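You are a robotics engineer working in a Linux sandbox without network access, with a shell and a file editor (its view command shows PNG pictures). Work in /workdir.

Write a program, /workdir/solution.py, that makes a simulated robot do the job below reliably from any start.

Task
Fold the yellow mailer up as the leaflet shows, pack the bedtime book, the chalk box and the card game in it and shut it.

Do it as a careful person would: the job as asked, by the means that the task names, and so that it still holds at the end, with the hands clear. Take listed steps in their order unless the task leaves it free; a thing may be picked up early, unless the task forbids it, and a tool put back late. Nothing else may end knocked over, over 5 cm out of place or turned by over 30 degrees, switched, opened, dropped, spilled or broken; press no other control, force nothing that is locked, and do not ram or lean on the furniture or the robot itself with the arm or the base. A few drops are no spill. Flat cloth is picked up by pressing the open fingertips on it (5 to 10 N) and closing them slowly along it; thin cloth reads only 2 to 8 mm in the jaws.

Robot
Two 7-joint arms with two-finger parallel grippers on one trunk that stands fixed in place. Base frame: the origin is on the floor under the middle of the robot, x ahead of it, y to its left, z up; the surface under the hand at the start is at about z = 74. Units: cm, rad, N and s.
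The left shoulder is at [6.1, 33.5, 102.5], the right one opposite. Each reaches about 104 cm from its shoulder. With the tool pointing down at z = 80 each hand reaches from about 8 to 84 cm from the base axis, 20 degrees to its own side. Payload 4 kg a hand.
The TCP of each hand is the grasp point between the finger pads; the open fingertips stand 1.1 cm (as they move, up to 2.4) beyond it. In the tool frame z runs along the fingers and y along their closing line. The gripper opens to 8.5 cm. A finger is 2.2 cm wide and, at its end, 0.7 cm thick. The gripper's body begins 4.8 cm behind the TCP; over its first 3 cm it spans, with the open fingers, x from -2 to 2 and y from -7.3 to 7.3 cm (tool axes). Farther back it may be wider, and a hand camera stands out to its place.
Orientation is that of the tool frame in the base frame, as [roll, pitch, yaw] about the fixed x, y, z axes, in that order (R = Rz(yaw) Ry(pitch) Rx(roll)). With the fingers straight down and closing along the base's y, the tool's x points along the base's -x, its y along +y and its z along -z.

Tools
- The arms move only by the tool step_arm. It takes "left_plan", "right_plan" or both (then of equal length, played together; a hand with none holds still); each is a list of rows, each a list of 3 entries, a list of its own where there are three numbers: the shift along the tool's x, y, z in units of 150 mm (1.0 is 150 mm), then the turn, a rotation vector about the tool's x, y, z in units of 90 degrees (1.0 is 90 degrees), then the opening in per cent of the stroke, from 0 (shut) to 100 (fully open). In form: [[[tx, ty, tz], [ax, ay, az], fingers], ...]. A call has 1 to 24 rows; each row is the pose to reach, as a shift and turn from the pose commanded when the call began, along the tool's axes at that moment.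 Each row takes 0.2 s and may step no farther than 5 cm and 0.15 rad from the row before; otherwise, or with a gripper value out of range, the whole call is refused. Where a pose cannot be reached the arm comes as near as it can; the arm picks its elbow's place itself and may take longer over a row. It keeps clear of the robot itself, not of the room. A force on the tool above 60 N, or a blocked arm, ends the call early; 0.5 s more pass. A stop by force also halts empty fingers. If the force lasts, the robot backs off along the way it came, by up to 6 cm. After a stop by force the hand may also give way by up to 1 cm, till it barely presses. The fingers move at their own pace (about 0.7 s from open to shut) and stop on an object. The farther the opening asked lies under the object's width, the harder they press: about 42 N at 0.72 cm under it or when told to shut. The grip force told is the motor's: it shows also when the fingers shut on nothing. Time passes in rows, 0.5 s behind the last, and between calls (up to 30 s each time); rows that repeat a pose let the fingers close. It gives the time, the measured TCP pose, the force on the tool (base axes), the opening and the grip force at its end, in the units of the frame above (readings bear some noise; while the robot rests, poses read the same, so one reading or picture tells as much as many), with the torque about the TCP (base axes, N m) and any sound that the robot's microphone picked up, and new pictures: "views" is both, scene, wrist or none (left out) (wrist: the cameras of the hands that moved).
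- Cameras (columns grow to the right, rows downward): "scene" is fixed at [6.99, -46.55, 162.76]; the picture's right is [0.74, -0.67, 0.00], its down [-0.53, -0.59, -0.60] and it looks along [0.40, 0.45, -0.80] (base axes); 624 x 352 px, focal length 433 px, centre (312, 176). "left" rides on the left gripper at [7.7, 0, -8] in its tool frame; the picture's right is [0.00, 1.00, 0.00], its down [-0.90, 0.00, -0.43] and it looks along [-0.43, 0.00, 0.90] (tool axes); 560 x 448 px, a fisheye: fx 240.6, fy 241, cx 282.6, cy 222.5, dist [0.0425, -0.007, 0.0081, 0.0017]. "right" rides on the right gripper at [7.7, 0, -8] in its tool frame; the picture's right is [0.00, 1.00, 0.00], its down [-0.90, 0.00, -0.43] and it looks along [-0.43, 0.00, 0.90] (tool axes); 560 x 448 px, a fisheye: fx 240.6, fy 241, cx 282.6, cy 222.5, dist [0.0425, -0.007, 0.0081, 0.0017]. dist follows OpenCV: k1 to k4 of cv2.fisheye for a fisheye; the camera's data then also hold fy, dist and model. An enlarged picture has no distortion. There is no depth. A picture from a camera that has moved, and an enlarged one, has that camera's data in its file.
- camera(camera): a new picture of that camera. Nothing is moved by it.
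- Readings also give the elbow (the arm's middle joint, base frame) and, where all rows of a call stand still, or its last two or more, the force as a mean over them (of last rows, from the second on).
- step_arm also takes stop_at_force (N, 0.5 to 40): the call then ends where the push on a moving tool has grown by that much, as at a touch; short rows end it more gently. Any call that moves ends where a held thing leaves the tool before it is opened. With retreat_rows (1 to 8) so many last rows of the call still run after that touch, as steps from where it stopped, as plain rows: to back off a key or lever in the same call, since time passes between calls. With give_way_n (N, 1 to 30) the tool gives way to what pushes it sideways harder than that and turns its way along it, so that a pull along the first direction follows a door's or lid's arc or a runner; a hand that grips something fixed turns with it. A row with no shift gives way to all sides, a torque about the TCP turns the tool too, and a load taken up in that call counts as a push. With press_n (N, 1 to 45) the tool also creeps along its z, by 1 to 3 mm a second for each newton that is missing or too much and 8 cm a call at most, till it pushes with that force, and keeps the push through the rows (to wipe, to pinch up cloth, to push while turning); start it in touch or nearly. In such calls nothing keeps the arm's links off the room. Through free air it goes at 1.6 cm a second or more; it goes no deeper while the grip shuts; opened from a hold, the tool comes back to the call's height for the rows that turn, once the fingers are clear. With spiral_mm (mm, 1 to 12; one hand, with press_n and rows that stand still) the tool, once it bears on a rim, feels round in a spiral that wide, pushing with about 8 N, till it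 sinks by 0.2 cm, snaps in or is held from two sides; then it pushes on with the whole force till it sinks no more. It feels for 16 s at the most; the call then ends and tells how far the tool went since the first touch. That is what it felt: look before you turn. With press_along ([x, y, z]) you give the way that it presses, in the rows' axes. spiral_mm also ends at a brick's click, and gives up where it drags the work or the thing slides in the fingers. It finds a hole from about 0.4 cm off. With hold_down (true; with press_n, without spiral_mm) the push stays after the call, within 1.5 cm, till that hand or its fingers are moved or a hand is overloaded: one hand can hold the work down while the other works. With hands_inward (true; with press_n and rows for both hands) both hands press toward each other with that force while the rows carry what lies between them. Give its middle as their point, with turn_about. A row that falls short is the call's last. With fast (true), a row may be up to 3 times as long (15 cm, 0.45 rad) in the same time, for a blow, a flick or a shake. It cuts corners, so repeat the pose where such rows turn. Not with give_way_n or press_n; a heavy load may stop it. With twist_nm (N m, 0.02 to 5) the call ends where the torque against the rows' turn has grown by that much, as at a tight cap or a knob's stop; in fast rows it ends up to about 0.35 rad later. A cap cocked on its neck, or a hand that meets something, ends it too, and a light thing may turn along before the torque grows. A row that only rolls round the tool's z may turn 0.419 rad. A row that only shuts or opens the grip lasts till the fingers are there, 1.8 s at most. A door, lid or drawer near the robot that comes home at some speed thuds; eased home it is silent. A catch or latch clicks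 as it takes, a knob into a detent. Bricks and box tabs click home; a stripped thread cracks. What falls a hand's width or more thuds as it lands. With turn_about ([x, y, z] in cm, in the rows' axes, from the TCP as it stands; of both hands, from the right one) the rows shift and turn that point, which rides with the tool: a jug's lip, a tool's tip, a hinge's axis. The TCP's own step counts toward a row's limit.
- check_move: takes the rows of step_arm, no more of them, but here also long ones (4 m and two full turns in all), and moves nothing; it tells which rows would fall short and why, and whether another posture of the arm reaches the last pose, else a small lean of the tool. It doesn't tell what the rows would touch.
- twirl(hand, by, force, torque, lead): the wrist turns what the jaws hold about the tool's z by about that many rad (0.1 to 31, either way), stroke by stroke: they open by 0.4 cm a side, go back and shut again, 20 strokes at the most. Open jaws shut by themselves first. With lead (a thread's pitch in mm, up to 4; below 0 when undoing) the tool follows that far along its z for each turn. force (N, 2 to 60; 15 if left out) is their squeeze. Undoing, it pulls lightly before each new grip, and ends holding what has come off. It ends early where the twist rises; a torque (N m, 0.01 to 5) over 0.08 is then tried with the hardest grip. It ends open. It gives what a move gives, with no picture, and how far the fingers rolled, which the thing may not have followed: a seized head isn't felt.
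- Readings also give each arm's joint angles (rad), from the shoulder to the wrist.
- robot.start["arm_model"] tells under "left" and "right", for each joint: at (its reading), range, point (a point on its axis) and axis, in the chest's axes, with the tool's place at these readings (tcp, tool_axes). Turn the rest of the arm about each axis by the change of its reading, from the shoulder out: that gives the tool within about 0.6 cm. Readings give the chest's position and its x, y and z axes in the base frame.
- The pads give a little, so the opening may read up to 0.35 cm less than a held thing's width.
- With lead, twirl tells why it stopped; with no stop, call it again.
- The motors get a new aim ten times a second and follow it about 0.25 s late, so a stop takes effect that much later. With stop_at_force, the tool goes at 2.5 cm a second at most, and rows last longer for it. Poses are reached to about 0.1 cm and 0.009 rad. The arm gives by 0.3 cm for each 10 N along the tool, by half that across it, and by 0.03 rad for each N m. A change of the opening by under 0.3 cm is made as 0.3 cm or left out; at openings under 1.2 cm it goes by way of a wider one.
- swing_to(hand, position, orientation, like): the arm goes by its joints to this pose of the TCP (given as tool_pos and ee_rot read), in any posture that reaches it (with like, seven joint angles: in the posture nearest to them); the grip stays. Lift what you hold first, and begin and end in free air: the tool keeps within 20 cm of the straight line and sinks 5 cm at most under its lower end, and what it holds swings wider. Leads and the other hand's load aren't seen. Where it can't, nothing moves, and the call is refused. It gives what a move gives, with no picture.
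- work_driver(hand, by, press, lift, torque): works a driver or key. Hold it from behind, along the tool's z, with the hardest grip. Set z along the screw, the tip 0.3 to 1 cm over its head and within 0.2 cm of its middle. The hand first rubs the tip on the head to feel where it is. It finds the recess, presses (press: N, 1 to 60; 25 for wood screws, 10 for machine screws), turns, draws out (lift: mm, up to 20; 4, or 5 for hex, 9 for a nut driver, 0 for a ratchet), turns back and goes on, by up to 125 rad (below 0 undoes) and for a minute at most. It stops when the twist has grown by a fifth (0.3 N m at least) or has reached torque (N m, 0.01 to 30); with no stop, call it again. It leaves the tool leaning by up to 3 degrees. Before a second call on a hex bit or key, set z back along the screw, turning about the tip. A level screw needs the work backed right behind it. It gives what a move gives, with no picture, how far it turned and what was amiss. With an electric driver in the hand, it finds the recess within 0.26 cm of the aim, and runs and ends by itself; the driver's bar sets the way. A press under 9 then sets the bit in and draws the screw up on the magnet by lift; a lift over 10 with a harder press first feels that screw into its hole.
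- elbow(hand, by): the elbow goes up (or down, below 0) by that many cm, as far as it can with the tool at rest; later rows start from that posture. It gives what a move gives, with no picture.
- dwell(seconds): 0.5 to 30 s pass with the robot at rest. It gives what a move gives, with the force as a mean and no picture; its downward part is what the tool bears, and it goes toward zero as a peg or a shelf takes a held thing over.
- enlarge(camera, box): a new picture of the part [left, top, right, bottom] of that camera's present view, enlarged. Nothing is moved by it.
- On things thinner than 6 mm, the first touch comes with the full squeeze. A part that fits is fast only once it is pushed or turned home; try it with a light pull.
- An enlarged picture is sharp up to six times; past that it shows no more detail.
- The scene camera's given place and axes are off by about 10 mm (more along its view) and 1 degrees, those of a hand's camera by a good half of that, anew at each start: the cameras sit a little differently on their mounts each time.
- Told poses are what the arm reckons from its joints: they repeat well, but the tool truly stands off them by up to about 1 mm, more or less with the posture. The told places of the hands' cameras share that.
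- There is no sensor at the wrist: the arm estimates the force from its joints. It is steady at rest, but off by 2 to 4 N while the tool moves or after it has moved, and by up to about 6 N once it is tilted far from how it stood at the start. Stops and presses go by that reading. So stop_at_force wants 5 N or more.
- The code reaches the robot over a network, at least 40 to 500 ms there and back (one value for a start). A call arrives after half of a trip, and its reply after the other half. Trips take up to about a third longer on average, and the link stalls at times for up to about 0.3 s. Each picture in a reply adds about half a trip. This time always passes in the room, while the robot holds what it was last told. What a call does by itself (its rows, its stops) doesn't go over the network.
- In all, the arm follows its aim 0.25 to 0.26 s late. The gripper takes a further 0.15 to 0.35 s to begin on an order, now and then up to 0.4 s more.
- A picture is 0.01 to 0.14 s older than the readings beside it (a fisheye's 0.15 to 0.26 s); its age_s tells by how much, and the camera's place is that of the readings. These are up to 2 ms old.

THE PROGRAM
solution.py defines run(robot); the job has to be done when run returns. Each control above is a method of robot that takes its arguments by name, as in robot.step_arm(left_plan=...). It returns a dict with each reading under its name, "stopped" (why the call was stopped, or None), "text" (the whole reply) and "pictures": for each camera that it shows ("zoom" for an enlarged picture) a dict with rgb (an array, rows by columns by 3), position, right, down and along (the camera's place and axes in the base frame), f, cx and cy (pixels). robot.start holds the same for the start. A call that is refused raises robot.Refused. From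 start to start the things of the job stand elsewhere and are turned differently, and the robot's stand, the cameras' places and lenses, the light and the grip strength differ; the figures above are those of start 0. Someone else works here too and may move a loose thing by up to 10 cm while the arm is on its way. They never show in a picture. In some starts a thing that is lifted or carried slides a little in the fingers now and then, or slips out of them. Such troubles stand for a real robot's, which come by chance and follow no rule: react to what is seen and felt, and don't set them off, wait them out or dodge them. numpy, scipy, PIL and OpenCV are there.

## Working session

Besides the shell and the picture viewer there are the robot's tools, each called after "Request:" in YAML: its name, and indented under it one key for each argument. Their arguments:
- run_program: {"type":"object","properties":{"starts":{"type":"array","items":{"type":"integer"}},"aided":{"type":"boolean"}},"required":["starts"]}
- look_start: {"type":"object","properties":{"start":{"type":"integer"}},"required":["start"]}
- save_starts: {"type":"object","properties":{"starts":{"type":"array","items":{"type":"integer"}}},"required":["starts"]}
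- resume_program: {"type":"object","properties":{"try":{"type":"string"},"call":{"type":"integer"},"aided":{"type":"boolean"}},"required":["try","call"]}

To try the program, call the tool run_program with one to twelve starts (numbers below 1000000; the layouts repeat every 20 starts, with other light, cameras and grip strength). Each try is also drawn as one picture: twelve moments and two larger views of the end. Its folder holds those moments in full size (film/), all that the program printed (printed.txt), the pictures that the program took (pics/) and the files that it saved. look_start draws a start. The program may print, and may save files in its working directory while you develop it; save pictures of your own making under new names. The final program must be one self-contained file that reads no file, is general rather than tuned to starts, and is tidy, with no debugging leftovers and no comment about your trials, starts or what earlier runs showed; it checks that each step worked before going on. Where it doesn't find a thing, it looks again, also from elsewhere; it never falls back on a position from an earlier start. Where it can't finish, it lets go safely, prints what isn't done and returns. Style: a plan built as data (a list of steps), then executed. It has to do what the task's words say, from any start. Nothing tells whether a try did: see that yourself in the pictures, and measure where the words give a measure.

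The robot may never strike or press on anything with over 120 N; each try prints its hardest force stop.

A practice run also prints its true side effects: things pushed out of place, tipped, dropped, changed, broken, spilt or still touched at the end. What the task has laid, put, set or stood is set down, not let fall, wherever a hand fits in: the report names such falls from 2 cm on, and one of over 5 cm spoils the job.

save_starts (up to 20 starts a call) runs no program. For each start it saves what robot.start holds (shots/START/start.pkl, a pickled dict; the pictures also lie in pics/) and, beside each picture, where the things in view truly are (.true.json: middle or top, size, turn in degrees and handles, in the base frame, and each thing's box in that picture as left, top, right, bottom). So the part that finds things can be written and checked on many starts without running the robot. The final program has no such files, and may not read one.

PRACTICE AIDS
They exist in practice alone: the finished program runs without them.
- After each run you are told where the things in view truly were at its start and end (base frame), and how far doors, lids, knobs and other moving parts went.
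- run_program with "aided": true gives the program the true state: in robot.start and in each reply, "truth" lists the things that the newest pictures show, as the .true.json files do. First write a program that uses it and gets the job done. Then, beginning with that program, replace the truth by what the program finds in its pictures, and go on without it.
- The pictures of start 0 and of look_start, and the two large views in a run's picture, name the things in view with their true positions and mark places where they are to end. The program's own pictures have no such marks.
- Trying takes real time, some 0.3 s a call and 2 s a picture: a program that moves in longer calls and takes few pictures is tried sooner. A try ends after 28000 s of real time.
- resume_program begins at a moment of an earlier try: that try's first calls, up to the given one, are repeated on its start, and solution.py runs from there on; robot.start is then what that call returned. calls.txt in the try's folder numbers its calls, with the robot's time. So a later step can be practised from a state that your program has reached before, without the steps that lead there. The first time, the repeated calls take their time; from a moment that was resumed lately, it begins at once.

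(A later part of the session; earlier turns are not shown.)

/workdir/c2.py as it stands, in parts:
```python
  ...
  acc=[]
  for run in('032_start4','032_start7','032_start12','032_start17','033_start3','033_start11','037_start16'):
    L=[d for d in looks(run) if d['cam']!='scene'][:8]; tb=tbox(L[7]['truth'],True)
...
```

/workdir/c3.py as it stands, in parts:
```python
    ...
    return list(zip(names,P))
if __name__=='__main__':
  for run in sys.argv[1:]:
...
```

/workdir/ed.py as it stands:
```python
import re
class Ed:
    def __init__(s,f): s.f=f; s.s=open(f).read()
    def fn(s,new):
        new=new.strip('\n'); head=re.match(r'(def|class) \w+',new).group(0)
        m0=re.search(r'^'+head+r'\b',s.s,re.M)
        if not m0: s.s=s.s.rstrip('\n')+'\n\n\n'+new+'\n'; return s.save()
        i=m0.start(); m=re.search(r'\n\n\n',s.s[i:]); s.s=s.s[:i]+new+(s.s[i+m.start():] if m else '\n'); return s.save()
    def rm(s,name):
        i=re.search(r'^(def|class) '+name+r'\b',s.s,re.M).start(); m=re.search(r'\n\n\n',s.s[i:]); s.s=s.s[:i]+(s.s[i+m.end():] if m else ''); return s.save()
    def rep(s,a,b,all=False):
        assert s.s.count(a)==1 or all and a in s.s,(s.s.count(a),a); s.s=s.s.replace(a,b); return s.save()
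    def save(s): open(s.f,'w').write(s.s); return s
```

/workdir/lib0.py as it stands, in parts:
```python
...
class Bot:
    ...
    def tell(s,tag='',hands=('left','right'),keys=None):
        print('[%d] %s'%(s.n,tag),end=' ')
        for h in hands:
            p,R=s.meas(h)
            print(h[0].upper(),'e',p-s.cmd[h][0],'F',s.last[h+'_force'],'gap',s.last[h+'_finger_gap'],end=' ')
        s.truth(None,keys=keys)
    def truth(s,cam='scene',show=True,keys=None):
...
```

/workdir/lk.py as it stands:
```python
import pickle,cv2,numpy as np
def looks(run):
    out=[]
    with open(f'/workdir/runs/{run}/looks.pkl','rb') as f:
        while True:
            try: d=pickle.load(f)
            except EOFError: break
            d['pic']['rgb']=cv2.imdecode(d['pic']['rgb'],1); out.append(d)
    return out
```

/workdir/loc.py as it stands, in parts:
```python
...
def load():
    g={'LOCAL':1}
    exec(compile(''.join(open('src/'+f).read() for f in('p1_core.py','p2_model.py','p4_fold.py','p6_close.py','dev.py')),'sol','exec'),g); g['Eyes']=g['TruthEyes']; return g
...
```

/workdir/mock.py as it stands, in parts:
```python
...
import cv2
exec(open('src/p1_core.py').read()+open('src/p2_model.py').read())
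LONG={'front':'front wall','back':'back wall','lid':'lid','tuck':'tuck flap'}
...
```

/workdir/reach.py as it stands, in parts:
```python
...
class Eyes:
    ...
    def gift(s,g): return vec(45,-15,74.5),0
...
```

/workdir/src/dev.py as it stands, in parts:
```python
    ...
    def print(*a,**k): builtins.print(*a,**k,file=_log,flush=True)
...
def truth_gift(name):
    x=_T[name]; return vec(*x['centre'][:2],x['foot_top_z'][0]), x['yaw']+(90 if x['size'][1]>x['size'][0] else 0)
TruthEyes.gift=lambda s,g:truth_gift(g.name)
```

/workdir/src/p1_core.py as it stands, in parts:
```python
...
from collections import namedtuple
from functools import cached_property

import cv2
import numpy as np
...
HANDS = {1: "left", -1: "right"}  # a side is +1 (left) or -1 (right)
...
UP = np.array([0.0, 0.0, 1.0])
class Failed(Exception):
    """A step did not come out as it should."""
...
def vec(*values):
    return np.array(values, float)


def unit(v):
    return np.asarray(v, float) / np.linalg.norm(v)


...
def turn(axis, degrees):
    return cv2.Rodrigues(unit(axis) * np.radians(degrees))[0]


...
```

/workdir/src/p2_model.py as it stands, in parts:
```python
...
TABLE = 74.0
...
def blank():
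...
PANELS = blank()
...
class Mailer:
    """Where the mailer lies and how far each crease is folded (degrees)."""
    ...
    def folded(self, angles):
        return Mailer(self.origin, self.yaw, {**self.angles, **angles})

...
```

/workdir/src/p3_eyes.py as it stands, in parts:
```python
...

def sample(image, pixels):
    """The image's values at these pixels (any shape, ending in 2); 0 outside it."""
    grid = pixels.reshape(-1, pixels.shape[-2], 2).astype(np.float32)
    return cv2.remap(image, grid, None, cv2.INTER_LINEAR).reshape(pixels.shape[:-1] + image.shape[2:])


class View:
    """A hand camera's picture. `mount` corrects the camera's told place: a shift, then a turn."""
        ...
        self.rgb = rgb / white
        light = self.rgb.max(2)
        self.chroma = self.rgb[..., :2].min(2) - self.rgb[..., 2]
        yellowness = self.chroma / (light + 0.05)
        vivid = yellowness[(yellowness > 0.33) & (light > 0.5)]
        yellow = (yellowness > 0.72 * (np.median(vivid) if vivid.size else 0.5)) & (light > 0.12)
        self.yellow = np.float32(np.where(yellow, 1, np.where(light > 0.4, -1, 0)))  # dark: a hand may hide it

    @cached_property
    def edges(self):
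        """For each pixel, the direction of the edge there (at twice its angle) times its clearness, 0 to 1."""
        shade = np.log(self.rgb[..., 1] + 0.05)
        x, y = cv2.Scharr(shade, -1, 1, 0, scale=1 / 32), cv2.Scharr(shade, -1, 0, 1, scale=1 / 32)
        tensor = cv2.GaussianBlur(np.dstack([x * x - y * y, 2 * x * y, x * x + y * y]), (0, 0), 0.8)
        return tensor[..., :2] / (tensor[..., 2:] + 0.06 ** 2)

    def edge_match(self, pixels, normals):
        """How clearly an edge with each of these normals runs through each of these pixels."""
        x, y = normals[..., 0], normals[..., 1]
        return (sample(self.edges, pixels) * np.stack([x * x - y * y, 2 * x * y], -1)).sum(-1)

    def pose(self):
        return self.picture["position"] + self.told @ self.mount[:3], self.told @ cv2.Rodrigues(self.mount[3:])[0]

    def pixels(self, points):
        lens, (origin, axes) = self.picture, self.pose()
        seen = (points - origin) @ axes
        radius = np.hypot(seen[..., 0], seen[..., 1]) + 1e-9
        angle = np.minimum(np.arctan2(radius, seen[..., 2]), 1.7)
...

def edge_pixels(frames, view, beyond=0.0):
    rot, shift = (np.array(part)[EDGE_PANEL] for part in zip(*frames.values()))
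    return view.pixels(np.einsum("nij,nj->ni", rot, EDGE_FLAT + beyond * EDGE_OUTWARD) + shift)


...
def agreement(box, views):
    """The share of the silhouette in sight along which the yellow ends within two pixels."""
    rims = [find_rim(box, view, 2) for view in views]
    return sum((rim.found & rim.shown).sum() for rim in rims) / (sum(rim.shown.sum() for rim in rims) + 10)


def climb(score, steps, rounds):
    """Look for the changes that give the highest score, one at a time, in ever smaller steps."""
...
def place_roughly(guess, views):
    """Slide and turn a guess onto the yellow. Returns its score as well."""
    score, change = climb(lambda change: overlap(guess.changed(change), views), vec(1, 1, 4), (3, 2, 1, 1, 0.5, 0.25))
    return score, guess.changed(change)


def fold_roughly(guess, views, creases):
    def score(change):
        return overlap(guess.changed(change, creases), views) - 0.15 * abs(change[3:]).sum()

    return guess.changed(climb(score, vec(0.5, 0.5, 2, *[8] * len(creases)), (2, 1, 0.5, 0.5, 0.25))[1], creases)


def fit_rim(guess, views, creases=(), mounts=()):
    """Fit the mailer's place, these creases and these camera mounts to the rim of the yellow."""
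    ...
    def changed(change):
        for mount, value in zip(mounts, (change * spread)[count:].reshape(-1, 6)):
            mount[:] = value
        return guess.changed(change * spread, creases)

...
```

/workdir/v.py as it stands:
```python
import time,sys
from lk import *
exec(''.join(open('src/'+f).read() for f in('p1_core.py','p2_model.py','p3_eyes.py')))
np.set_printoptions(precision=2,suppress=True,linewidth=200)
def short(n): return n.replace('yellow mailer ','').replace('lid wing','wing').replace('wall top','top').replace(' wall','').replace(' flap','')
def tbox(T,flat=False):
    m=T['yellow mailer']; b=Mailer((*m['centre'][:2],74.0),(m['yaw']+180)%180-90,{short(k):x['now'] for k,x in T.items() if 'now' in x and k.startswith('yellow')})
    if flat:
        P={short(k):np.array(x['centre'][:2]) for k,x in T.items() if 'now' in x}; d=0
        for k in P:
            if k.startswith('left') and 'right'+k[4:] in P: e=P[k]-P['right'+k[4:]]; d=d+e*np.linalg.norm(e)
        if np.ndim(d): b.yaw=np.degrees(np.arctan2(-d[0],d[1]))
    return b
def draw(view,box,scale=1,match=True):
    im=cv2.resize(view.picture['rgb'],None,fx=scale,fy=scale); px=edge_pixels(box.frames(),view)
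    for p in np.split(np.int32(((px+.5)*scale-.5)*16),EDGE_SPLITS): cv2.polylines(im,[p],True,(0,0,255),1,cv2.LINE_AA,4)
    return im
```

View /workdir/pics/a.png

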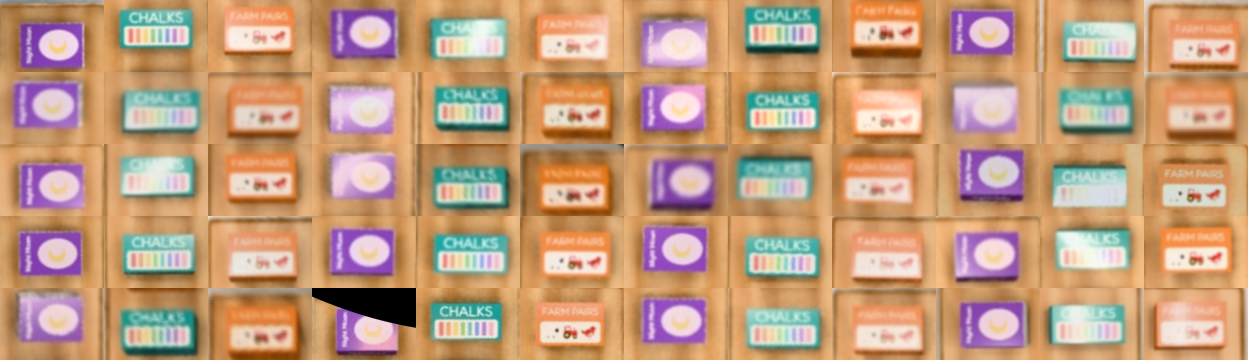

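View /workdir/pics/b.png

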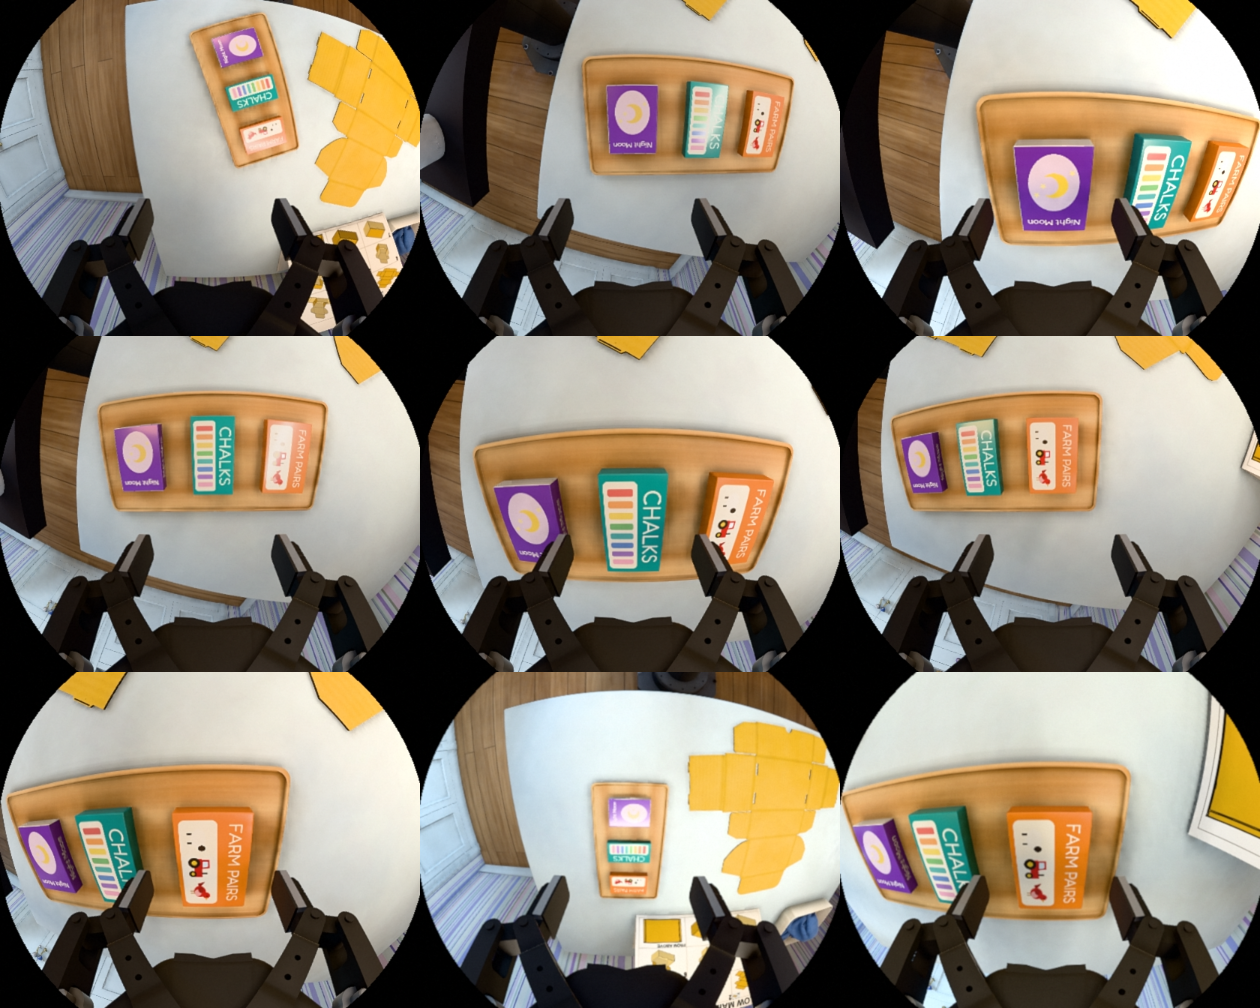

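```bash
cd /workdir && cat > c8.py <<'E'
from v import *; from tr import truth
def hs(v,x,pts,z):
    a=x['yaw']+(90 if x['size'][1]>x['size'][0] else 0); R=turn(UP,a)
    P=np.array([(u,w,0) for u,w in pts])@R.T+[*x['centre'][:2],z]
    c=sample(v.rgb,v.pixels(P)[None])[0]; h=cv2.cvtColor(np.float32(c[None]),cv2.COLOR_RGB2HSV)[0]; return h
g=[(u,w) for u in np.arange(-4.4,4.5,.2) for w in np.arange(-2.8,2.9,.2)]
for s in range(20):
    st=pickle.load(open(f'shots/{s}/start.pkl','rb')); t=truth(s); o=''
    for c in('right','left'):
        v=View(st['pictures'][c],np.zeros(6))
        for n in('bedtime book','chalk box','card game'):
            h=hs(v,t[n],g,76.1); h=h[(h[:,1]>0.25)&(h[:,2]>.2)]
            if len(h)<20: o+=' ---------- '; continue
            hist,e=np.histogram(h[:,0],360,(0,360)); m=np.convolve(hist,[1,2,3,2,1],'same').argmax()+.5; k=abs(h[:,0]-m)<4
            o+=' %3d s%.2f v%.1f'%(m,np.median(h[k,1]),np.median(h[k,2]))
        h=hs(v,t['chalk box'],[(u,w) for u in(-6.3,-6,6,6.3) for w in np.arange(-10,10,.5)],74.5); h=h[(h[:,1]>.3)&(h[:,0]<60)&(h[:,2]>.2)]
        o+=' wood %s s%.2f |'%(np.percentile(h[:,0],[5,50,95]).round(),np.median(h[:,1])) if len(h) else ''
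    print('%2d'%s,o)
E
python3 c8.py
```

```text
 0   31 s0.57 v0.8  31 s0.53 v0.8  22 s0.48 v1.1 wood [29. 31. 32.] s0.52 | 270 s0.60 v0.6 179 s0.46 v0.8  22 s0.56 v1.1 wood [22. 32. 34.] s0.46 |
 1  276 s0.56 v0.8 170 s0.36 v0.9  22 s0.48 v1.1 wood [30. 31. 32.] s0.53 | 274 s0.49 v0.8 177 s0.54 v0.8  23 s0.51 v1.1 wood [29. 31. 40.] s0.52 |
 2   30 s0.54 v0.8 172 s0.52 v0.8  26 s0.69 v1.1 wood [29. 30. 31.] s0.48 | 277 s0.46 v0.8 173 s0.42 v0.8  23 s0.56 v1.1 wood [26. 32. 33.] s0.44 |
 3  278 s0.59 v0.8  29 s0.51 v1.0  21 s0.53 v1.1 wood [30. 31. 31.] s0.54 | 276 s0.46 v0.9 173 s0.47 v0.9  22 s0.52 v1.1 wood [27. 31. 34.] s0.54 |
 4  275 s0.49 v0.9 170 s0.31 v0.9  23 s0.58 v1.0 wood [22. 30. 31.] s0.51 | 274 s0.50 v0.9 176 s0.51 v0.8  23 s0.57 v1.0 wood [ 9. 32. 35.] s0.37 |
 5   27 s0.49 v1.0 172 s0.51 v0.8  27 s0.65 v1.1 wood [29. 30. 32.] s0.48 |  30 s0.47 v1.0  31 s0.47 v0.8  23 s0.58 v1.1 wood [28. 31. 52.] s0.58 |
 6  279 s0.52 v0.9 171 s0.44 v0.8  20 s0.36 v1.2 wood [29. 31. 32.] s0.54 |  30 s0.51 v0.9  30 s0.52 v0.9  25 s0.54 v1.1 wood [16. 31. 32.] s0.52 |
 7   27 s0.49 v1.0 167 s0.38 v0.9  24 s0.55 v1.1 wood [29. 31. 32.] s0.46 | 277 s0.47 v0.8 172 s0.44 v0.8  22 s0.48 v1.0 wood [25. 30. 33.] s0.52 |
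 8  278 s0.52 v0.9  30 s0.47 v0.9  24 s0.62 v1.1 wood [28. 30. 31.] s0.47 | 277 s0.48 v0.9 173 s0.44 v0.8  24 s0.54 v1.0 wood [27. 31. 33.] s0.50 |
 9   28 s0.48 v1.0 171 s0.47 v0.8  27 s0.71 v1.0 wood [29. 30. 31.] s0.50 | 277 s0.44 v0.9 174 s0.41 v0.8  24 s0.59 v1.1 wood [31. 31. 32.] s0.55 |
10  278 s0.51 v0.8 173 s0.40 v0.8  22 s0.53 v1.1 wood [27. 30. 39.] s0.49 | 276 s0.44 v0.8 176 s0.49 v0.8  24 s0.65 v1.1 wood [21. 31. 32.] s0.49 |
11  278 s0.50 v0.8  31 s0.55 v0.8  27 s0.58 v1.0 wood [29. 31. 37.] s0.49 | 272 s0.52 v0.9 179 s0.53 v0.9  28 s0.53 v1.0 wood [28. 34. 37.] s0.44 |
12  277 s0.61 v0.8 169 s0.32 v0.9  22 s0.48 v1.1 wood [29. 31. 32.] s0.50 |  24 s0.59 v0.7 174 s0.50 v0.8  27 s0.63 v1.0 wood [28. 31. 34.] s0.51 |
13  275 s0.57 v0.9 176 s0.46 v0.9  24 s0.62 v1.1 wood [30. 31. 32.] s0.50 | 273 s0.51 v0.9 179 s0.47 v0.8  23 s0.56 v1.0 wood [31. 31. 36.] s0.47 |
14  278 s0.57 v0.9 171 s0.38 v0.9  20 s0.46 v1.1 wood [28. 30. 31.] s0.50 | 272 s0.50 v0.9 176 s0.43 v0.9  23 s0.57 v1.1 wood [24. 32. 34.] s0.43 |
15  282 s0.41 v0.9  30 s0.47 v1.0  25 s0.61 v1.1 wood [29. 30. 32.] s0.49 | 278 s0.51 v0.9 175 s0.46 v0.8  23 s0.58 v1.1 wood [25. 31. 32.] s0.50 |
16  283 s0.35 v0.9 170 s0.46 v0.8  26 s0.68 v1.1 wood [29. 30. 32.] s0.49 |  30 s0.45 v1.0  30 s0.50 v0.8  22 s0.57 v1.1 wood [28. 30. 32.] s0.59 |
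17   31 s0.60 v0.8 174 s0.58 v0.7  22 s0.54 v1.1 wood [31. 32. 34.] s0.51 | 269 s0.50 v0.9 175 s0.54 v0.8  24 s0.60 v1.1 wood [26. 32. 33.] s0.56 |
18  277 s0.57 v0.9 169 s0.31 v0.9  22 s0.50 v1.1 wood [29. 31. 32.] s0.49 | 273 s0.50 v0.9 178 s0.44 v0.9  28 s0.57 v1.0 wood [22. 31. 33.] s0.53 |
19  278 s0.50 v0.8  30 s0.43 v0.9  20 s0.41 v1.1 wood [28. 30. 31.] s0.51 | 278 s0.46 v0.8 174 s0.52 v0.9  22 s0.49 v1.0 wood [30. 31. 36.] s0.52 |
```

```bash
cd /workdir && cat > c7.py <<'E'
from v import *; from tr import truth
from PIL import Image
def mounts(run):
    L=looks(run); mo={'left':np.zeros(6),'right':np.zeros(6)}; V=[View(d['pic'],mo[d['cam']]) for d in L[:6]]
    fit_rim(tbox(L[5]['truth']),V,(),list(mo.values())); return L,mo
def patch(v,x,k=30):
    a=x['yaw']+(90 if x['size'][1]>x['size'][0] else 0); R=turn(UP,a)
    U,W=np.meshgrid(np.arange(-6,6,1/k),np.arange(4,-4,-1/k)); P=np.dstack([U,W,0*U])@R.T+[*x['centre'][:2],x['foot_top_z'][1]]
    im=np.uint8(np.clip(sample(v.rgb,v.pixels(P))*215,0,255)); im[::k,::k//6]=0; im[::k//6,::k]=0; return im
if __name__=='__main__':
  rows=[]
  for r in('032_start4','032_start17'):
    L,mo=mounts(r); L=[d for d in L if d['cam']=='right'][-6:]
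    rows.append(np.hstack([patch(View(d['pic'],mo['right']),d['truth'][n]) for d,n in zip(L[1::2],('bedtime book','chalk box','card game'))]))
  Image.fromarray(np.vstack(rows)).save('pics/a.png')
E
python3 c7.py
```

```text
(no output)
```

View /workdir/pics/a.png

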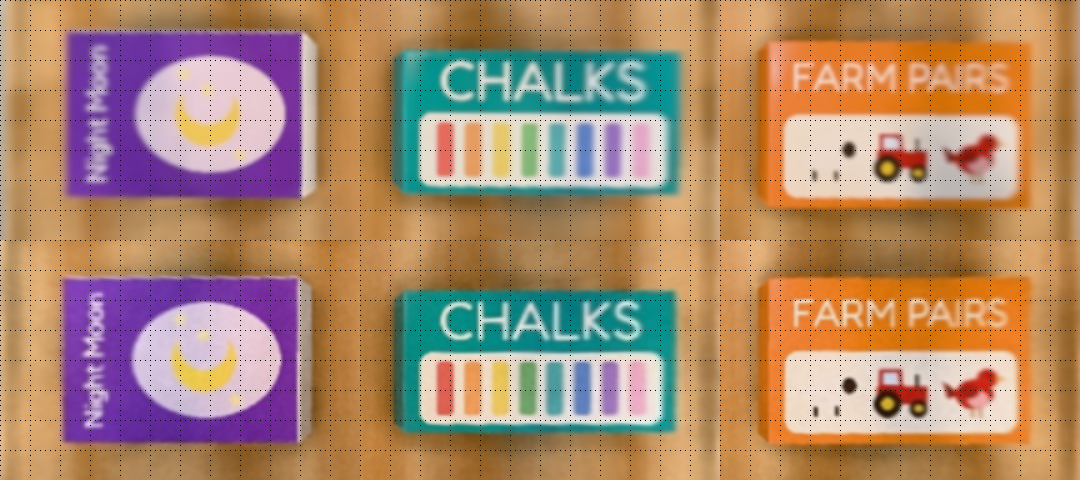

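```bash
cd /workdir && cp -r src bak/src_040 && grep -E "STEP|g0\.[0-9]|heard" runs/033_start3/log.txt | grep -E "STEP|hold_front|raise_back:6|stand_back|lock_side|bend_tuck:4|hand_over|heard" | cut -c1-120 | head -70; grep -E "pack" runs/033_start3/log.txt | cut -c1-200 | head -12; grep -o " e[0-9]*" runs/033_start3/log.txt | sort | uniq -c | tr '\n' ' '
```

```text
STEP sq []
STEP raise_front []
STEP raise_back []
STEP hold_front [-1]
[50] hold_front:4 t121 R[-1  0  3] g0.3 e127 (44.4 26.8 0.1 1 t0)   
STEP let_up [1]
STEP fold_ear [1, 'back']
STEP fold_ear [1, 'front']
STEP hold_front [1]
[69] hold_front:4 t167 L[1 0 1] g0.3 e132 (44.5 26.9 0.1 1 t0)   
STEP let_go [-1]
STEP fold_ear [-1, 'back']
STEP fold_ear [-1, 'front']
STEP stand_back [-1]
[90] stand_back:12 t220 R[0 0 3] g0.3 e121 (44.5 26.8 0.1 0 t0) rw=-27 l=2 b=88  
[91] stand_back:13 t223 L[ 2 -2  1] g0.3 e132 R[0 0 3] g0.3 e121 (44.5 26.8 0.1 0 t0)   
[92] stand_back:14 t225 R[1 2 3] g0.3 e126 (44.5 26.8 0.1 0 t0) rw=-10  
STEP roll_side [-1]
STEP lock_side [-1]
[105] lock_side:8 t248 R[ 4 -1 -4] g0.9 e126 (44.6 26.9 0.2 1 t1) ri=109 rt=70  
[106] lock_side:12 t250 R[ 1 -5 13] g0.9 e126 (44.6 27.0 0.1 2 t0)   
[107] lock_side:13 t254 L[2 1 0] g0.3 e132 R[ 1 -5 12] g0.9 e126 (44.6 27.0 0.1 2 t0) ri=107 rt=72  
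[109] lock_side:15 t259 R[2 0 0] g0.0 e130 (44.6 26.9 0.1 1 t0)   
[110] lock_side:16 t261 R[ 3 -3 12] g0.0 e129 (44.6 27.0 0.0 1 t0) rt=80 ri=98 ['heard: click, click'] 
STEP hold_front [-1]
[115] hold_front:4 t270 R[1 0 1] g0.3 e130 (44.6 27.0 0.1 1 t0)   
STEP let_go [1]
STEP roll_side [1]
STEP lock_side [1]
[130] lock_side:8 t295 L[ 0 -1 -5] g0.9 e138 (44.8 27.1 0.3 1 t1) li=109 lt=70  
[131] lock_side:12 t297 L[-4  0 22] g0.9 e138 (44.8 27.0 0.0 1 t0) li=100 lt=80 ['heard: click, click'] 
[132] lock_side:13 t301 L[-3  0 22] g1.0 e138 R[6 0 2] g0.3 e130 (44.7 27.0 0.0 1 t0)   
[134] lock_side:15 t306 L[ 1 -2 -2] g0.0 e141 (44.6 27.0 0.1 1 t0)   
[135] lock_side:16 t308 L[-2 -2 23] g0.0 e141 (44.6 27.0 0.0 1 t0) lt=88 li=91  
STEP let_go [-1]
STEP overtray []
STEP pack [0]
STEP pack [1]
STEP pack [2]
STEP park [-1]
STEP hold_front [1]
[181] hold_front:4 t396 L[ 2 -2  0] g0.3 e132 (44.6 27.0 0.0 1 t0)   
STEP slide [1, array([48., 22., 74.])]
STEP bend_tuck []
[188] bend_tuck:4 t405 R[ 2 -1  3] g0.3 e125 (48.0 22.0 0.0 0 t0)   
STEP let_go [1]
STEP fold_wing [1]
STEP hand_over []
[208] hand_over:4 t457 L[ 3 -3  3] g0.3 e132 (47.7 21.5 0.0 2 t0)   
[209] hand_over:5 t458 L[ 3 -2 10] g0.3 e131 (47.7 21.5 0.0 2 t0)   
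STEP fold_wing [-1]
STEP let_go [-1]
STEP free_tuck []
STEP tuck_in []
STEP press_lid []
STEP pack [0]
[147] pack:6 t323 R[2 1 1] g7.7 e137 (44.6 27.0 0.0 1 t0)   
[148] pack:7 t325 R[2 2 1] g7.7 e135 (44.6 27.0 0.0 1 t0)   
[149] pack:8 t327 R[2 2 2] g5.6 e135 (44.6 27.0 0.0 1 t0)   
[150] pack:11 t333 R[3 0 1] g5.6 e113 (44.6 27.0 0.0 1 t0)   
[151] pack:12 t335 R[2 1 0] g5.6 e114 (44.6 27.0 0.0 1 t0)   
[152] pack:13 t337 R[0 1 5] g5.6 e113 (44.6 27.0 0.0 1 t0)   
[153] pack:14 t339 R[1 1 1] g7.1 e113 (44.6 27.0 0.0 1 t0)   
[154] pack:15 t344 R[1 0 1] g7.6 e134 (44.6 27.0 0.0 1 t0)   
STEP pack [1]
[157] pack:6 t348 R[ 2  1 -2] g6.8 e132 (44.6 27.0 0.0 1 t0)   
[158] pack:7 t349 R[1 2 0] g6.8 e130 (44.6 27.0 0.0 1 t0)   
      2  e100       3  e102       2  e109       7  e110       1  e111       5  e112       9  e113       2  e114       3  e115       4  e116       2  e117       1  e119       1  e120       6  e121       5  e122      12  e123       5  e124       3  e125       9  e126      14  e127       5  e128       4  e129      10  e130       4  e131      17  e132       4  e133       3  e134       6  e135       2  e136      10  e137      12  e138       6  e139       2  e140       7  e141 
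```

```bash
cd /workdir && python3 - <<'E'
from ed import Ed
e=Ed('src/p2_model.py')
e.s=e.s.rstrip('\n')+'''


# ---------------------------------------------------------------- the gifts

# A gift's cover has one colour (a hue, give or take `spread` degrees) round a pale field with round corners.
Gift = namedtuple("Gift", "name size hue spread field_middle field_size field_radius")
BOOK = Gift("bedtime book", (7.9, 5.6), 274, 45, (0.92, 0), (4.9, 3.9), 1.95)
CHALK = Gift("chalk box", (9.2, 4.8), 175, 45, (0, -0.91), (8.26, 2.42), 0.5)
CARDS = Gift("card game", (8.8, 5.6), 20, 16, (0, -1.05), (7.84, 2.76), 0.5)
THICK = 1.6
'''
e.save()
e=Ed('src/p3_eyes.py')
e.rep('''    def edge_match(''','''    @cached_property
    def bare(self):
        """1 on the white table and the card, -1 on other things, 0 where it is too dark to tell."""
        light = self.rgb.max(2)
        white = (self.rgb.min(2) > 0.78 * light) & (light > 0.4)
        return np.float32(np.where(white | (self.yellow > 0), 1, np.where(light > 0.3, -1, 0)))

    def tint(self, gift):
        """How much of a gift's colour each pixel has."""
        hue, saturation, light = cv2.split(cv2.cvtColor(self.rgb, cv2.COLOR_RGB2HSV))
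        return np.maximum(1 - abs(hue - gift.hue) / gift.spread, 0) * saturation * np.clip(6 * light - 1, 0, 1)

    def edge_match(''')
e.rep('''def edge_pixels(frames, view, beyond=0.0):
''','''def edge_pixels(frames, view, beyond=0.0):
    """Where a view shows the edge points, or points that many cm beyond them."""
''')
e.s=e.s.rstrip('\n')+'''


def loose_creases(box, moving):
    """The creases that show in the silhouette and may stand otherwise than this."""
    angles = box.angles
    loose = {name for name in PANELS if angles[name] or name in moving}
    if angles["back"]:
        loose |= {"lid", "tuck", "left wing", "right wing"}
    for hand in HANDS.values():
        loose -= {f"{hand} {flap}" for flap in ("front ear", "back ear", "wing") if angles[f"{hand} {flap}"] > 70}
        if angles[f"{hand} inner"] > 90:
            loose -= {"front", "back", f"{hand} outer", f"{hand} top", f"{hand} inner"}
    return sorted(loose)


def track(box, folds, views):
    """Find the mailer near where it was, with these folds made in full, in part or not at all."""
    shapes = [box.folded({name: box.angles[name] + share * (angle - box.angles[name]) for name, angle in folds.items()})
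              for share in ((1, 0.66, 0.33, 0) if folds else (1,))]
    for shifts in ([(0, 0, 0)], list(product((-8, 0, 8), (-8, 0, 8), (-20, 20)))):
        placed = [(rank, *place_roughly(shape.changed(shift), views))
                  for rank, shape in enumerate(shapes) for shift in shifts]
        guess = max(placed, key=lambda each: each[1] - 2 * each[0])[2]
        creases = loose_creases(guess, folds)
        seen = fit_rim(fold_roughly(guess, views, creases), views, creases)
        if agreement(seen, views) > WELL_SEEN:
            return seen
    raise Failed("the mailer is not to be seen in the shape it should have")


Spot = namedtuple("Spot", "match middle heading")


def level_grid(middle, heading, size, cell):
    """A level field of points, `cell` apart; its first axis runs along the heading."""
    u, v = np.meshgrid(*[(np.arange(n) - (n - 1) / 2) * cell for n in np.round(np.divide(size, cell))], indexing="ij")
    return middle + np.dstack([u, v, 0 * u]) @ turn(UP, heading).T


def search(view, image, pattern, cell, middle, radius, headings):
    """Where, level with `middle` and within `radius` of it, an image is most like a flat pattern."""
    spots = []
    for heading in headings:
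        grid = level_grid(middle, heading, cell * np.array(pattern.shape) + 2 * radius, cell)
        grain = 0.05 * (-1) ** np.indices(grid.shape[:2]).sum(0)  # keeps faint likenesses from counting
        matches = cv2.matchTemplate(np.float32(sample(image, view.pixels(grid)) + grain), pattern, cv2.TM_CCOEFF_NORMED)
        i, j = np.unravel_index(matches.argmax(), matches.shape)
        spots.append(Spot(matches[i, j], grid[i:i + pattern.shape[0], j:j + pattern.shape[1]].mean((0, 1)), heading))
    return max(spots, key=lambda spot: spot.match)


def find_blank(views):
    """Find the flat blank anywhere on the table, roughly."""
    pattern, middle = np.zeros((53, 57), np.float32), vec(9, 0)
    for panel in PANELS.values():
        cv2.fillPoly(pattern, [np.int32((panel.outline - middle + (26, 28))[:, ::-1] * 16)], 1, shift=4)
    spot = max((search(view, view.yellow, pattern, 1.0, vec(55, 0, TABLE), 45, range(-180, 180, 8)) for view in views),
               key=lambda spot: spot.match)
    if spot.match < 0.5:
        raise Failed("the mailer is not to be seen")
    return place_roughly(Mailer(spot.middle - turn(UP, spot.heading) @ vec(*middle, 0), spot.heading), views)[1]


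def table_limits(views, box):
    """The x of the table's near edge, and the y up to which things stand to the right of the blank."""
    grid = level_grid(vec(50, 0, TABLE), 0, (80, 100), 0.5)
    x, y = grid[..., 0], grid[..., 1]
    bare = sum(sample(view.bare, view.pixels(grid)) for view in views)
    edge = x[np.argmax((bare > 0).mean(1) > 0.5), 0]
    things = cv2.morphologyEx(np.uint8(bare < 0), cv2.MORPH_OPEN, np.ones((5, 5))) > 0
    return edge, y[things & (x > edge + 3) & (x < edge + 42) & (y < box.origin[1])].max(initial=-50)


def cover(gift, cell):
    """The pattern of a gift's colour seen from above, with a margin round it."""
    points = level_grid(np.zeros(3), 0, np.add(gift.size, 1.6), cell)[..., :2]

    def inside(middle, size, radius):
        over = abs(points - middle) - np.divide(size, 2) + radius
        distance = np.linalg.norm(np.maximum(over, 0), axis=2) + np.minimum(over.max(2), 0) - radius
        return np.clip(0.5 - distance / (1.5 * cell), 0, 1)

    return np.float32(inside((0, 0), gift.size, 0) - inside(gift.field_middle, gift.field_size, gift.field_radius))


def find_gift(view, gift, near, radius, rise=0.0):
    """The middle of a gift's top face within `radius` of a point, or None. `rise`: how unsure its height is."""
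    tint, pattern = view.tint(gift), cover(gift, 0.1)
    rough = max((search(view, tint, cover(gift, 0.35), 0.35, near + height * UP, radius, range(0, 360, 12))
                 for height in {-rise, 0, rise}), key=lambda spot: spot.match)

    def moved(change):
        return search(view, tint, pattern, 0.1, rough.middle + change[:3] @ ways, 0, [rough.heading + change[3]])

    ways = vec((1, 0, 0), (0, 1, 0), unit(view.pose()[0] - rough.middle) * (rise > 0))
    spot = moved(climb(lambda change: moved(change).match, vec(0.2, 0.2, 0.4, 3), (1, 1, 0.5, 0.5, 0.25))[1])
    return spot if spot.match > GOOD_MATCH else None
'''
e.rep('''def sample(image''','''WELL_SEEN = 0.7  # the least agreement of a mailer that counts as found
GOOD_MATCH = 0.55  # the least likeness to its cover of a gift that counts as found


def sample(image''')
Ed('src/p1_core.py').rep('from functools import cached_property\n','from functools import cached_property\nfrom itertools import product\n')
E
cat > c9.py <<'E'
from v import *; from tr import truth
import v as M; M.GOOD_MATCH=0
for s in range(20):
    st=pickle.load(open(f'shots/{s}/start.pkl','rb')); t=truth(s); V=[View(st['pictures'][c],np.zeros(6)) for c in('left','right')]; t0=time.time()
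    b=find_blank(V); tb=tbox(t); t1=time.time(); o=''
    for g in(BOOK,CHALK,CARDS):
        sp=find_gift(V[1],g,vec(55,-22,76.1),32); x=t[g.name]; o+=' %.2f %s %3d'%(sp.match,(sp.middle-x['centre'])[:2].round(1),(sp.heading-x['yaw']-(90 if g is BOOK else 0)+180)%360-180)
    print('%2d'%s,(b.origin-tb.origin)[:2].round(1),b.yaw-tb.yaw,np.array(table_limits(V,b)),o,'%.1f %.1f'%(t1-t0,time.time()-t1))
E
python3 c9.py
```

```text
 0 [0.2 0.1] 0.0 [ 28.75 -24.75]  0.87 [1.  0.5]   0 0.81 [0.8 0.5]   0 0.77 [0.7 0.6]   0 0.2 0.4
 1 [0.6 0.4] 0.0 [ 22.75 -15.75]  0.91 [ 0.3 -0.3]   0 0.59 [ 0.1 -0.3]   0 0.69 [-0.  -0.1]   1 0.2 0.5
 2 [-0.1  0.4] 1.0 [ 32.25 -14.75]  0.65 [ 0.9 -0.4]   0 0.75 [ 3.8 -0.5] 179 0.59 [ 4.8 -0.5] -180 0.2 0.5
 3 [ 0.5 -0.9] 0.0 [22.75 -5.25]  0.85 [-0.1 -1. ]   0 0.37 [2.1 0.3] -177 0.76 [-0.2 -1.2]   0 0.2 0.5
 4 [ 0.1 -0.1] 1.0 [ 31.75 -16.75]  0.90 [ 0.1 -0.9]   0 0.77 [ 0.2 -0.7]   0 0.60 [ 0.4 -0.5]   0 0.2 0.5
 5 [ 0.7 -0.1] 0.0 [33.25 -4.75]  0.60 [ 0.2 -0.4]   0 0.74 [ 2.7 -0.9] 178 0.59 [ 3.3 -1. ] 179 0.2 0.5
 6 [ 0.4 -0.4] 0.0 [23.75 -9.25]  0.72 [-0.  -0.4]   1 0.78 [-0.2 -0.4]   0 0.58 [-26.1  18.8] 151 0.2 0.5
 7 [ 0.2 -0.1] 0.0 [ 37.25 -18.25]  0.49 [ 0.  -0.4]   1 0.70 [ 2.6 -0.5] 178 0.60 [ 3.3 -0.5] -179 0.2 0.5
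 8 [-0.2 -0.3] 1.0 [ 26.25 -12.75]  0.83 [ 0.5 -0.6]   0 0.56 [ 0.4 -0.4]   0 0.73 [ 0.3 -0.4]   0 0.2 0.5
 9 [0.1 0.3] 0.0 [27.75 -6.75]  0.47 [-0.5  0.2]   0 0.82 [-0.7  0.5]   0 0.58 [-14.5  19.2]   3 0.2 0.5
10 [0.4 0.1] 0.0 [ 27.25 -21.75]  0.80 [-0.  -0.8]   0 0.79 [ 0.1 -0.8]   0 0.72 [ 0.3 -0.7]   0 0.2 0.4
11 [0.6 0.3] 1.0 [32.75 -3.75]  0.84 [ 0.7 -0.5]   0 0.71 [ 0.6 -0.4]   0 0.62 [12.  -1.7] 179 0.2 0.4
12 [-0.4 -0.3] -1.0 [32.75 -7.25]  0.82 [ 0.2 -0.2]   0 0.65 [2.4 0.6] -179 0.69 [-0.2 -0.3]   0 0.2 0.4
13 [ 0.1 -0. ] 0.0 [ 22.25 -13.25]  0.89 [-0.3  0. ]   0 0.83 [-0.4  0. ]   0 0.81 [-0.4  0. ]   0 0.2 0.4
14 [-0.2  0.2] -1.0 [ 26.25 -17.25]  0.88 [-0.4 -0.1]   0 0.85 [-0.5 -0.2]  -1 0.66 [-0.5 -0.3]   0 0.2 0.4
15 [ 0.3 -0.2] 0.0 [23.75 -7.75]  0.80 [-0.4 -0.2]   1 0.59 [-0.3 -0.3]   0 0.77 [-0.2 -0.2]   0 0.2 0.4
16 [-0.2 -0.3] 1.0 [ 37.25 -22.25]  0.73 [-0.7 -0. ]   0 0.72 [ 1.9 -0.7] 179 0.60 [-45.3   5.3]  12 0.2 0.5
17 [-1.2  0.9] -2.0 [23.75 -8.75]  0.58 [0.8 0.6]  -1 0.78 [0.2 0.5]   0 0.83 [-0.   0.3]   0 0.2 0.4
18 [0.1 0.6] 1.0 [26.75 -1.25]  0.85 [-0.5 -0.2]   0 0.75 [-0.5 -0.2]   0 0.70 [-0.6 -0.3]   0 0.2 0.5
19 [-0.2  0.2] 0.0 [ 26.75 -18.75]  0.87 [-0.5  0. ]   0 0.59 [-0.7  0. ]   0 0.63 [-29.   13.1]  92 0.2 0.4
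```

```bash
cd /workdir && python3 - <<'E'
from ed import Ed
e=Ed('src/p2_model.py')
e.rep('''# A gift's cover has one colour (a hue, give or take `spread` degrees) round a pale field with round corners.
Gift = namedtuple("Gift", "name size hue spread field_middle field_size field_radius")
BOOK = Gift("bedtime book", (7.9, 5.6), 274, 45, (0.92, 0), (4.9, 3.9), 1.95)
CHALK = Gift("chalk box", (9.2, 4.8), 175, 45, (0, -0.91), (8.26, 2.42), 0.5)
CARDS = Gift("card game", (8.8, 5.6), 20, 16, (0, -1.05), (7.84, 2.76), 0.5)
''','''# A gift's cover has one colour round a pale field.
Gift = namedtuple("Gift", "name size colour field")
Colour = namedtuple("Colour", "hue spread least_chroma")
Field = namedtuple("Field", "middle size corner_radius")
BOOK = Gift("bedtime book", (7.9, 5.6), Colour(274, 35, 0.02), Field((0.92, 0), (4.9, 3.9), 1.95))
CHALK = Gift("chalk box", (9.2, 4.8), Colour(175, 35, 0.03), Field((0, -0.91), (8.26, 2.42), 0.5))
CARDS = Gift("card game", (8.8, 5.6), Colour(20, 17, 0.19), Field((0, -1.05), (7.84, 2.76), 0.5))
''')
e=Ed('src/p3_eyes.py')
e.rep('''    def tint(self, gift):
        """How much of a gift's colour each pixel has."""''','''    def tint(self, colour):
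        """How clearly each pixel has this colour, 0 to 1."""''')
e.rep('''        return np.maximum(1 - abs(hue - gift.hue) / gift.spread, 0) * saturation * np.clip(6 * light - 1, 0, 1)
''','''        chroma = (1 - abs(hue - colour.hue) / colour.spread) * saturation * light
        return np.clip((chroma - colour.least_chroma) / 0.17, 0, 1)
''')
e.rep('grain = 0.05','grain = 0.15').rep('view.tint(gift)','view.tint(gift.colour)').rep('inside(gift.field_middle, gift.field_size, gift.field_radius)','inside(*gift.field)')
E
python3 c9.py | cut -c1-3,35-; cat > c10.py <<'E'
from c7 import *
import v as M; M.GOOD_MATCH=0
for r in(4,7,12,17):
    L,mo=mounts('032_start%d'%r); L=[d for d in L if d['cam']=='right'][-7:]
    for k,near in((0,None),(1,12),(2,3)):
        o=''
        for i,g in enumerate((BOOK,CHALK,CARDS)):
            d=L[k and k+2*i]; x=d['truth'][g.name]; c=vec(*x['centre'][:2],76.1); v=View(d['pic'],mo['right'])
            sp=find_gift(v,g,c+(1,1,-.3),near,0.8*(k==2)) if k else find_gift(v,g,vec(55,-22,76.1),32)
            o+=' | %.2f %s %.1f'%(sp.match,((sp.middle-c)@turn(UP,sp.heading)),(sp.heading-x['yaw']-(90 if g is BOOK else 0)+180)%360-180)
        print(r,k,o)
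E
python3 c10.py
```

```text
 0 0.85 [1.  0.5]   0 0.75 [3.  1.9] 179 0.82 [0.6 0.6]   0 0.2 0.5
 1 0.90 [ 0.3 -0.3]   0 0.63 [ 0.1 -0.3]   1 0.73 [ 0.1 -0.1]   1 0.2 0.5
 2   0.64 [ 1.  -0.4]   0 0.82 [ 1.1 -0.3]   0 0.67 [ 1.4 -0.3]   0 0.2 0.4
 3 0.84 [-0.1 -1. ]   0 0.46 [-0.  -1.1]   0 0.75 [-0.2 -1.2]   0 0.2 0.5
 4   0.90 [ 0.1 -0.9]   0 0.83 [ 0.2 -0.7]   0 0.63 [3.2 1.1] 179 0.2 0.5
 5 0.58 [ 0.2 -0.4]   0 0.75 [ 2.7 -0.9] 178 0.68 [ 3.3 -1. ] 178 0.2 0.5
 6 0.73 [-0.  -0.4]   1 0.81 [-0.2 -0.4]   0 0.74 [-0.2 -0.5]   1 0.2 0.4
 7   0.49 [ 0.  -0.4]   0 0.77 [-0.1 -0.3]  -2 0.70 [-0.  -0.4]   1 0.2 0.5
 8   0.84 [ 0.5 -0.6]   0 0.56 [ 0.4 -0.4]   0 0.75 [ 0.4 -0.4]   0 0.2 0.5
 9 44 [0.7 1.4] 175 0.75 [ 1.1 -1.6] -180 0.75 [-0.7  0.5]   0 0.2 0.5
10 0.81 [ 0.  -0.8]   0 0.79 [ 0.2 -0.8]   0 0.73 [ 0.4 -0.7]   0 0.2 0.5
11 83 [ 0.7 -0.5]   0 0.76 [ 0.7 -0.4]   0 0.61 [ 0.7 -0.4]   0 0.2 0.5
12  0.80 [ 0.2 -0.2]   0 0.70 [2.4 0.6] -179 0.80 [-0.2 -0.3]   0 0.2 0.5
13   0.86 [-0.3  0. ]  -1 0.82 [-0.4  0.1]  -1 0.85 [-0.4  0. ]   0 0.2 0.4
14 ]  0.87 [-0.4 -0.1]   0 0.86 [-0.5 -0.2]  -1 0.70 [-0.5 -0.3]  -1 0.2 0.5
15 0.83 [-0.4 -0.1]   0 0.60 [-0.3 -0.3]   0 0.85 [-0.2 -0.2]   0 0.2 0.5
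16   0.75 [-0.7 -0. ]  -1 0.75 [ 1.9 -0.7] -179 0.65 [ 2.7 -0.8] -179 0.2 0.5
17  0.57 [0.8 0.6]  -2 0.78 [0.2 0.5]   0 0.89 [0.  0.3]   0 0.2 0.5
18 84 [-0.5 -0.2]   0 0.79 [-0.5 -0.2]   0 0.75 [-0.6 -0.2]   0 0.2 0.5
19   0.89 [-0.5  0. ]   0 0.62 [-0.6 -0. ]   0 0.58 [-0.6  0.1]   0 0.2 0.5
4 0  | 0.87 [-0.13  0.2  -0.  ] -0.2 | 0.73 [ 0.14 -0.14 -0.  ] -0.2 | 0.74 [ 0.01 -0.26 -0.  ] 0.5
4 1  | 0.93 [-0.09  0.19 -0.3 ] -0.2 | 0.91 [ 0.01 -0.13 -0.3 ] -0.2 | 0.83 [ 0.11 -0.08 -0.3 ] -0.2
4 2  | 0.94 [ 0.    0.23 -0.22] -0.2 | 0.73 [ 0.24 -2.6   0.26] 179.8 | 0.88 [-0.23 -0.13  0.19] -0.2
7 0  | 0.62 [-0.06 -0.03 -0.  ] -1.2 | 0.84 [ 0.04 -0.1  -0.  ] -0.5 | 0.78 [ 0.05  0.02 -0.  ] 0.2
7 1  | 0.92 [ 0.02  0.05 -0.3 ] 0.2 | 0.89 [-0.02 -0.1  -0.3 ] 0.2 | 0.68 [ 0.03 -0.05 -0.3 ] 0.2
7 2  | 0.93 [-0.09  0.12 -0.22] 0.2 | 0.75 [ 0.2  -2.66  0.02] -179.8 | 0.87 [-0.3  -0.03  0.25] 0.2
12 0  | 0.74 [-0.2  -0.03 -0.  ] 0.5 | 0.85 [ 0.23 -0.07 -0.  ] 0.5 | 0.42 [ 0.41 -6.25 -0.  ] -89.5
12 1  | 0.93 [ 0.01 -0.05 -0.3 ] 0.5 | 0.91 [ 0.03  0.05 -0.3 ] 0.5 | 0.90 [ 0.04  0.04 -0.3 ] 0.5
12 2  | 0.92 [-0.09 -0.08 -0.3 ] 0.5 | 0.87 [-0.03  0.06 -0.05] 0.5 | 0.87 [-0.17  0.09  0.09] 0.5
17 0  | 0.25 [-0.12 -5.25 -0.  ] -6.0 | 0.82 [ 0.26  0.12 -0.  ] 0.0 | 0.87 [ 0.17  0.08 -0.  ] 0.0
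17 1  | 0.91 [-0.09  0.05 -0.3 ] 0.0 | 0.90 [ 0.04 -0.04 -0.3 ] 0.0 | 0.77 [ 0.02 -0.06 -0.3 ] 0.0
17 2  | 0.90 [-0.21  0.03 -0.38] 0.0 | 0.76 [ 0.09 -2.65 -0.05] -180.0 | 0.85 [-0.1  -0.03  0.08] 0.0
```

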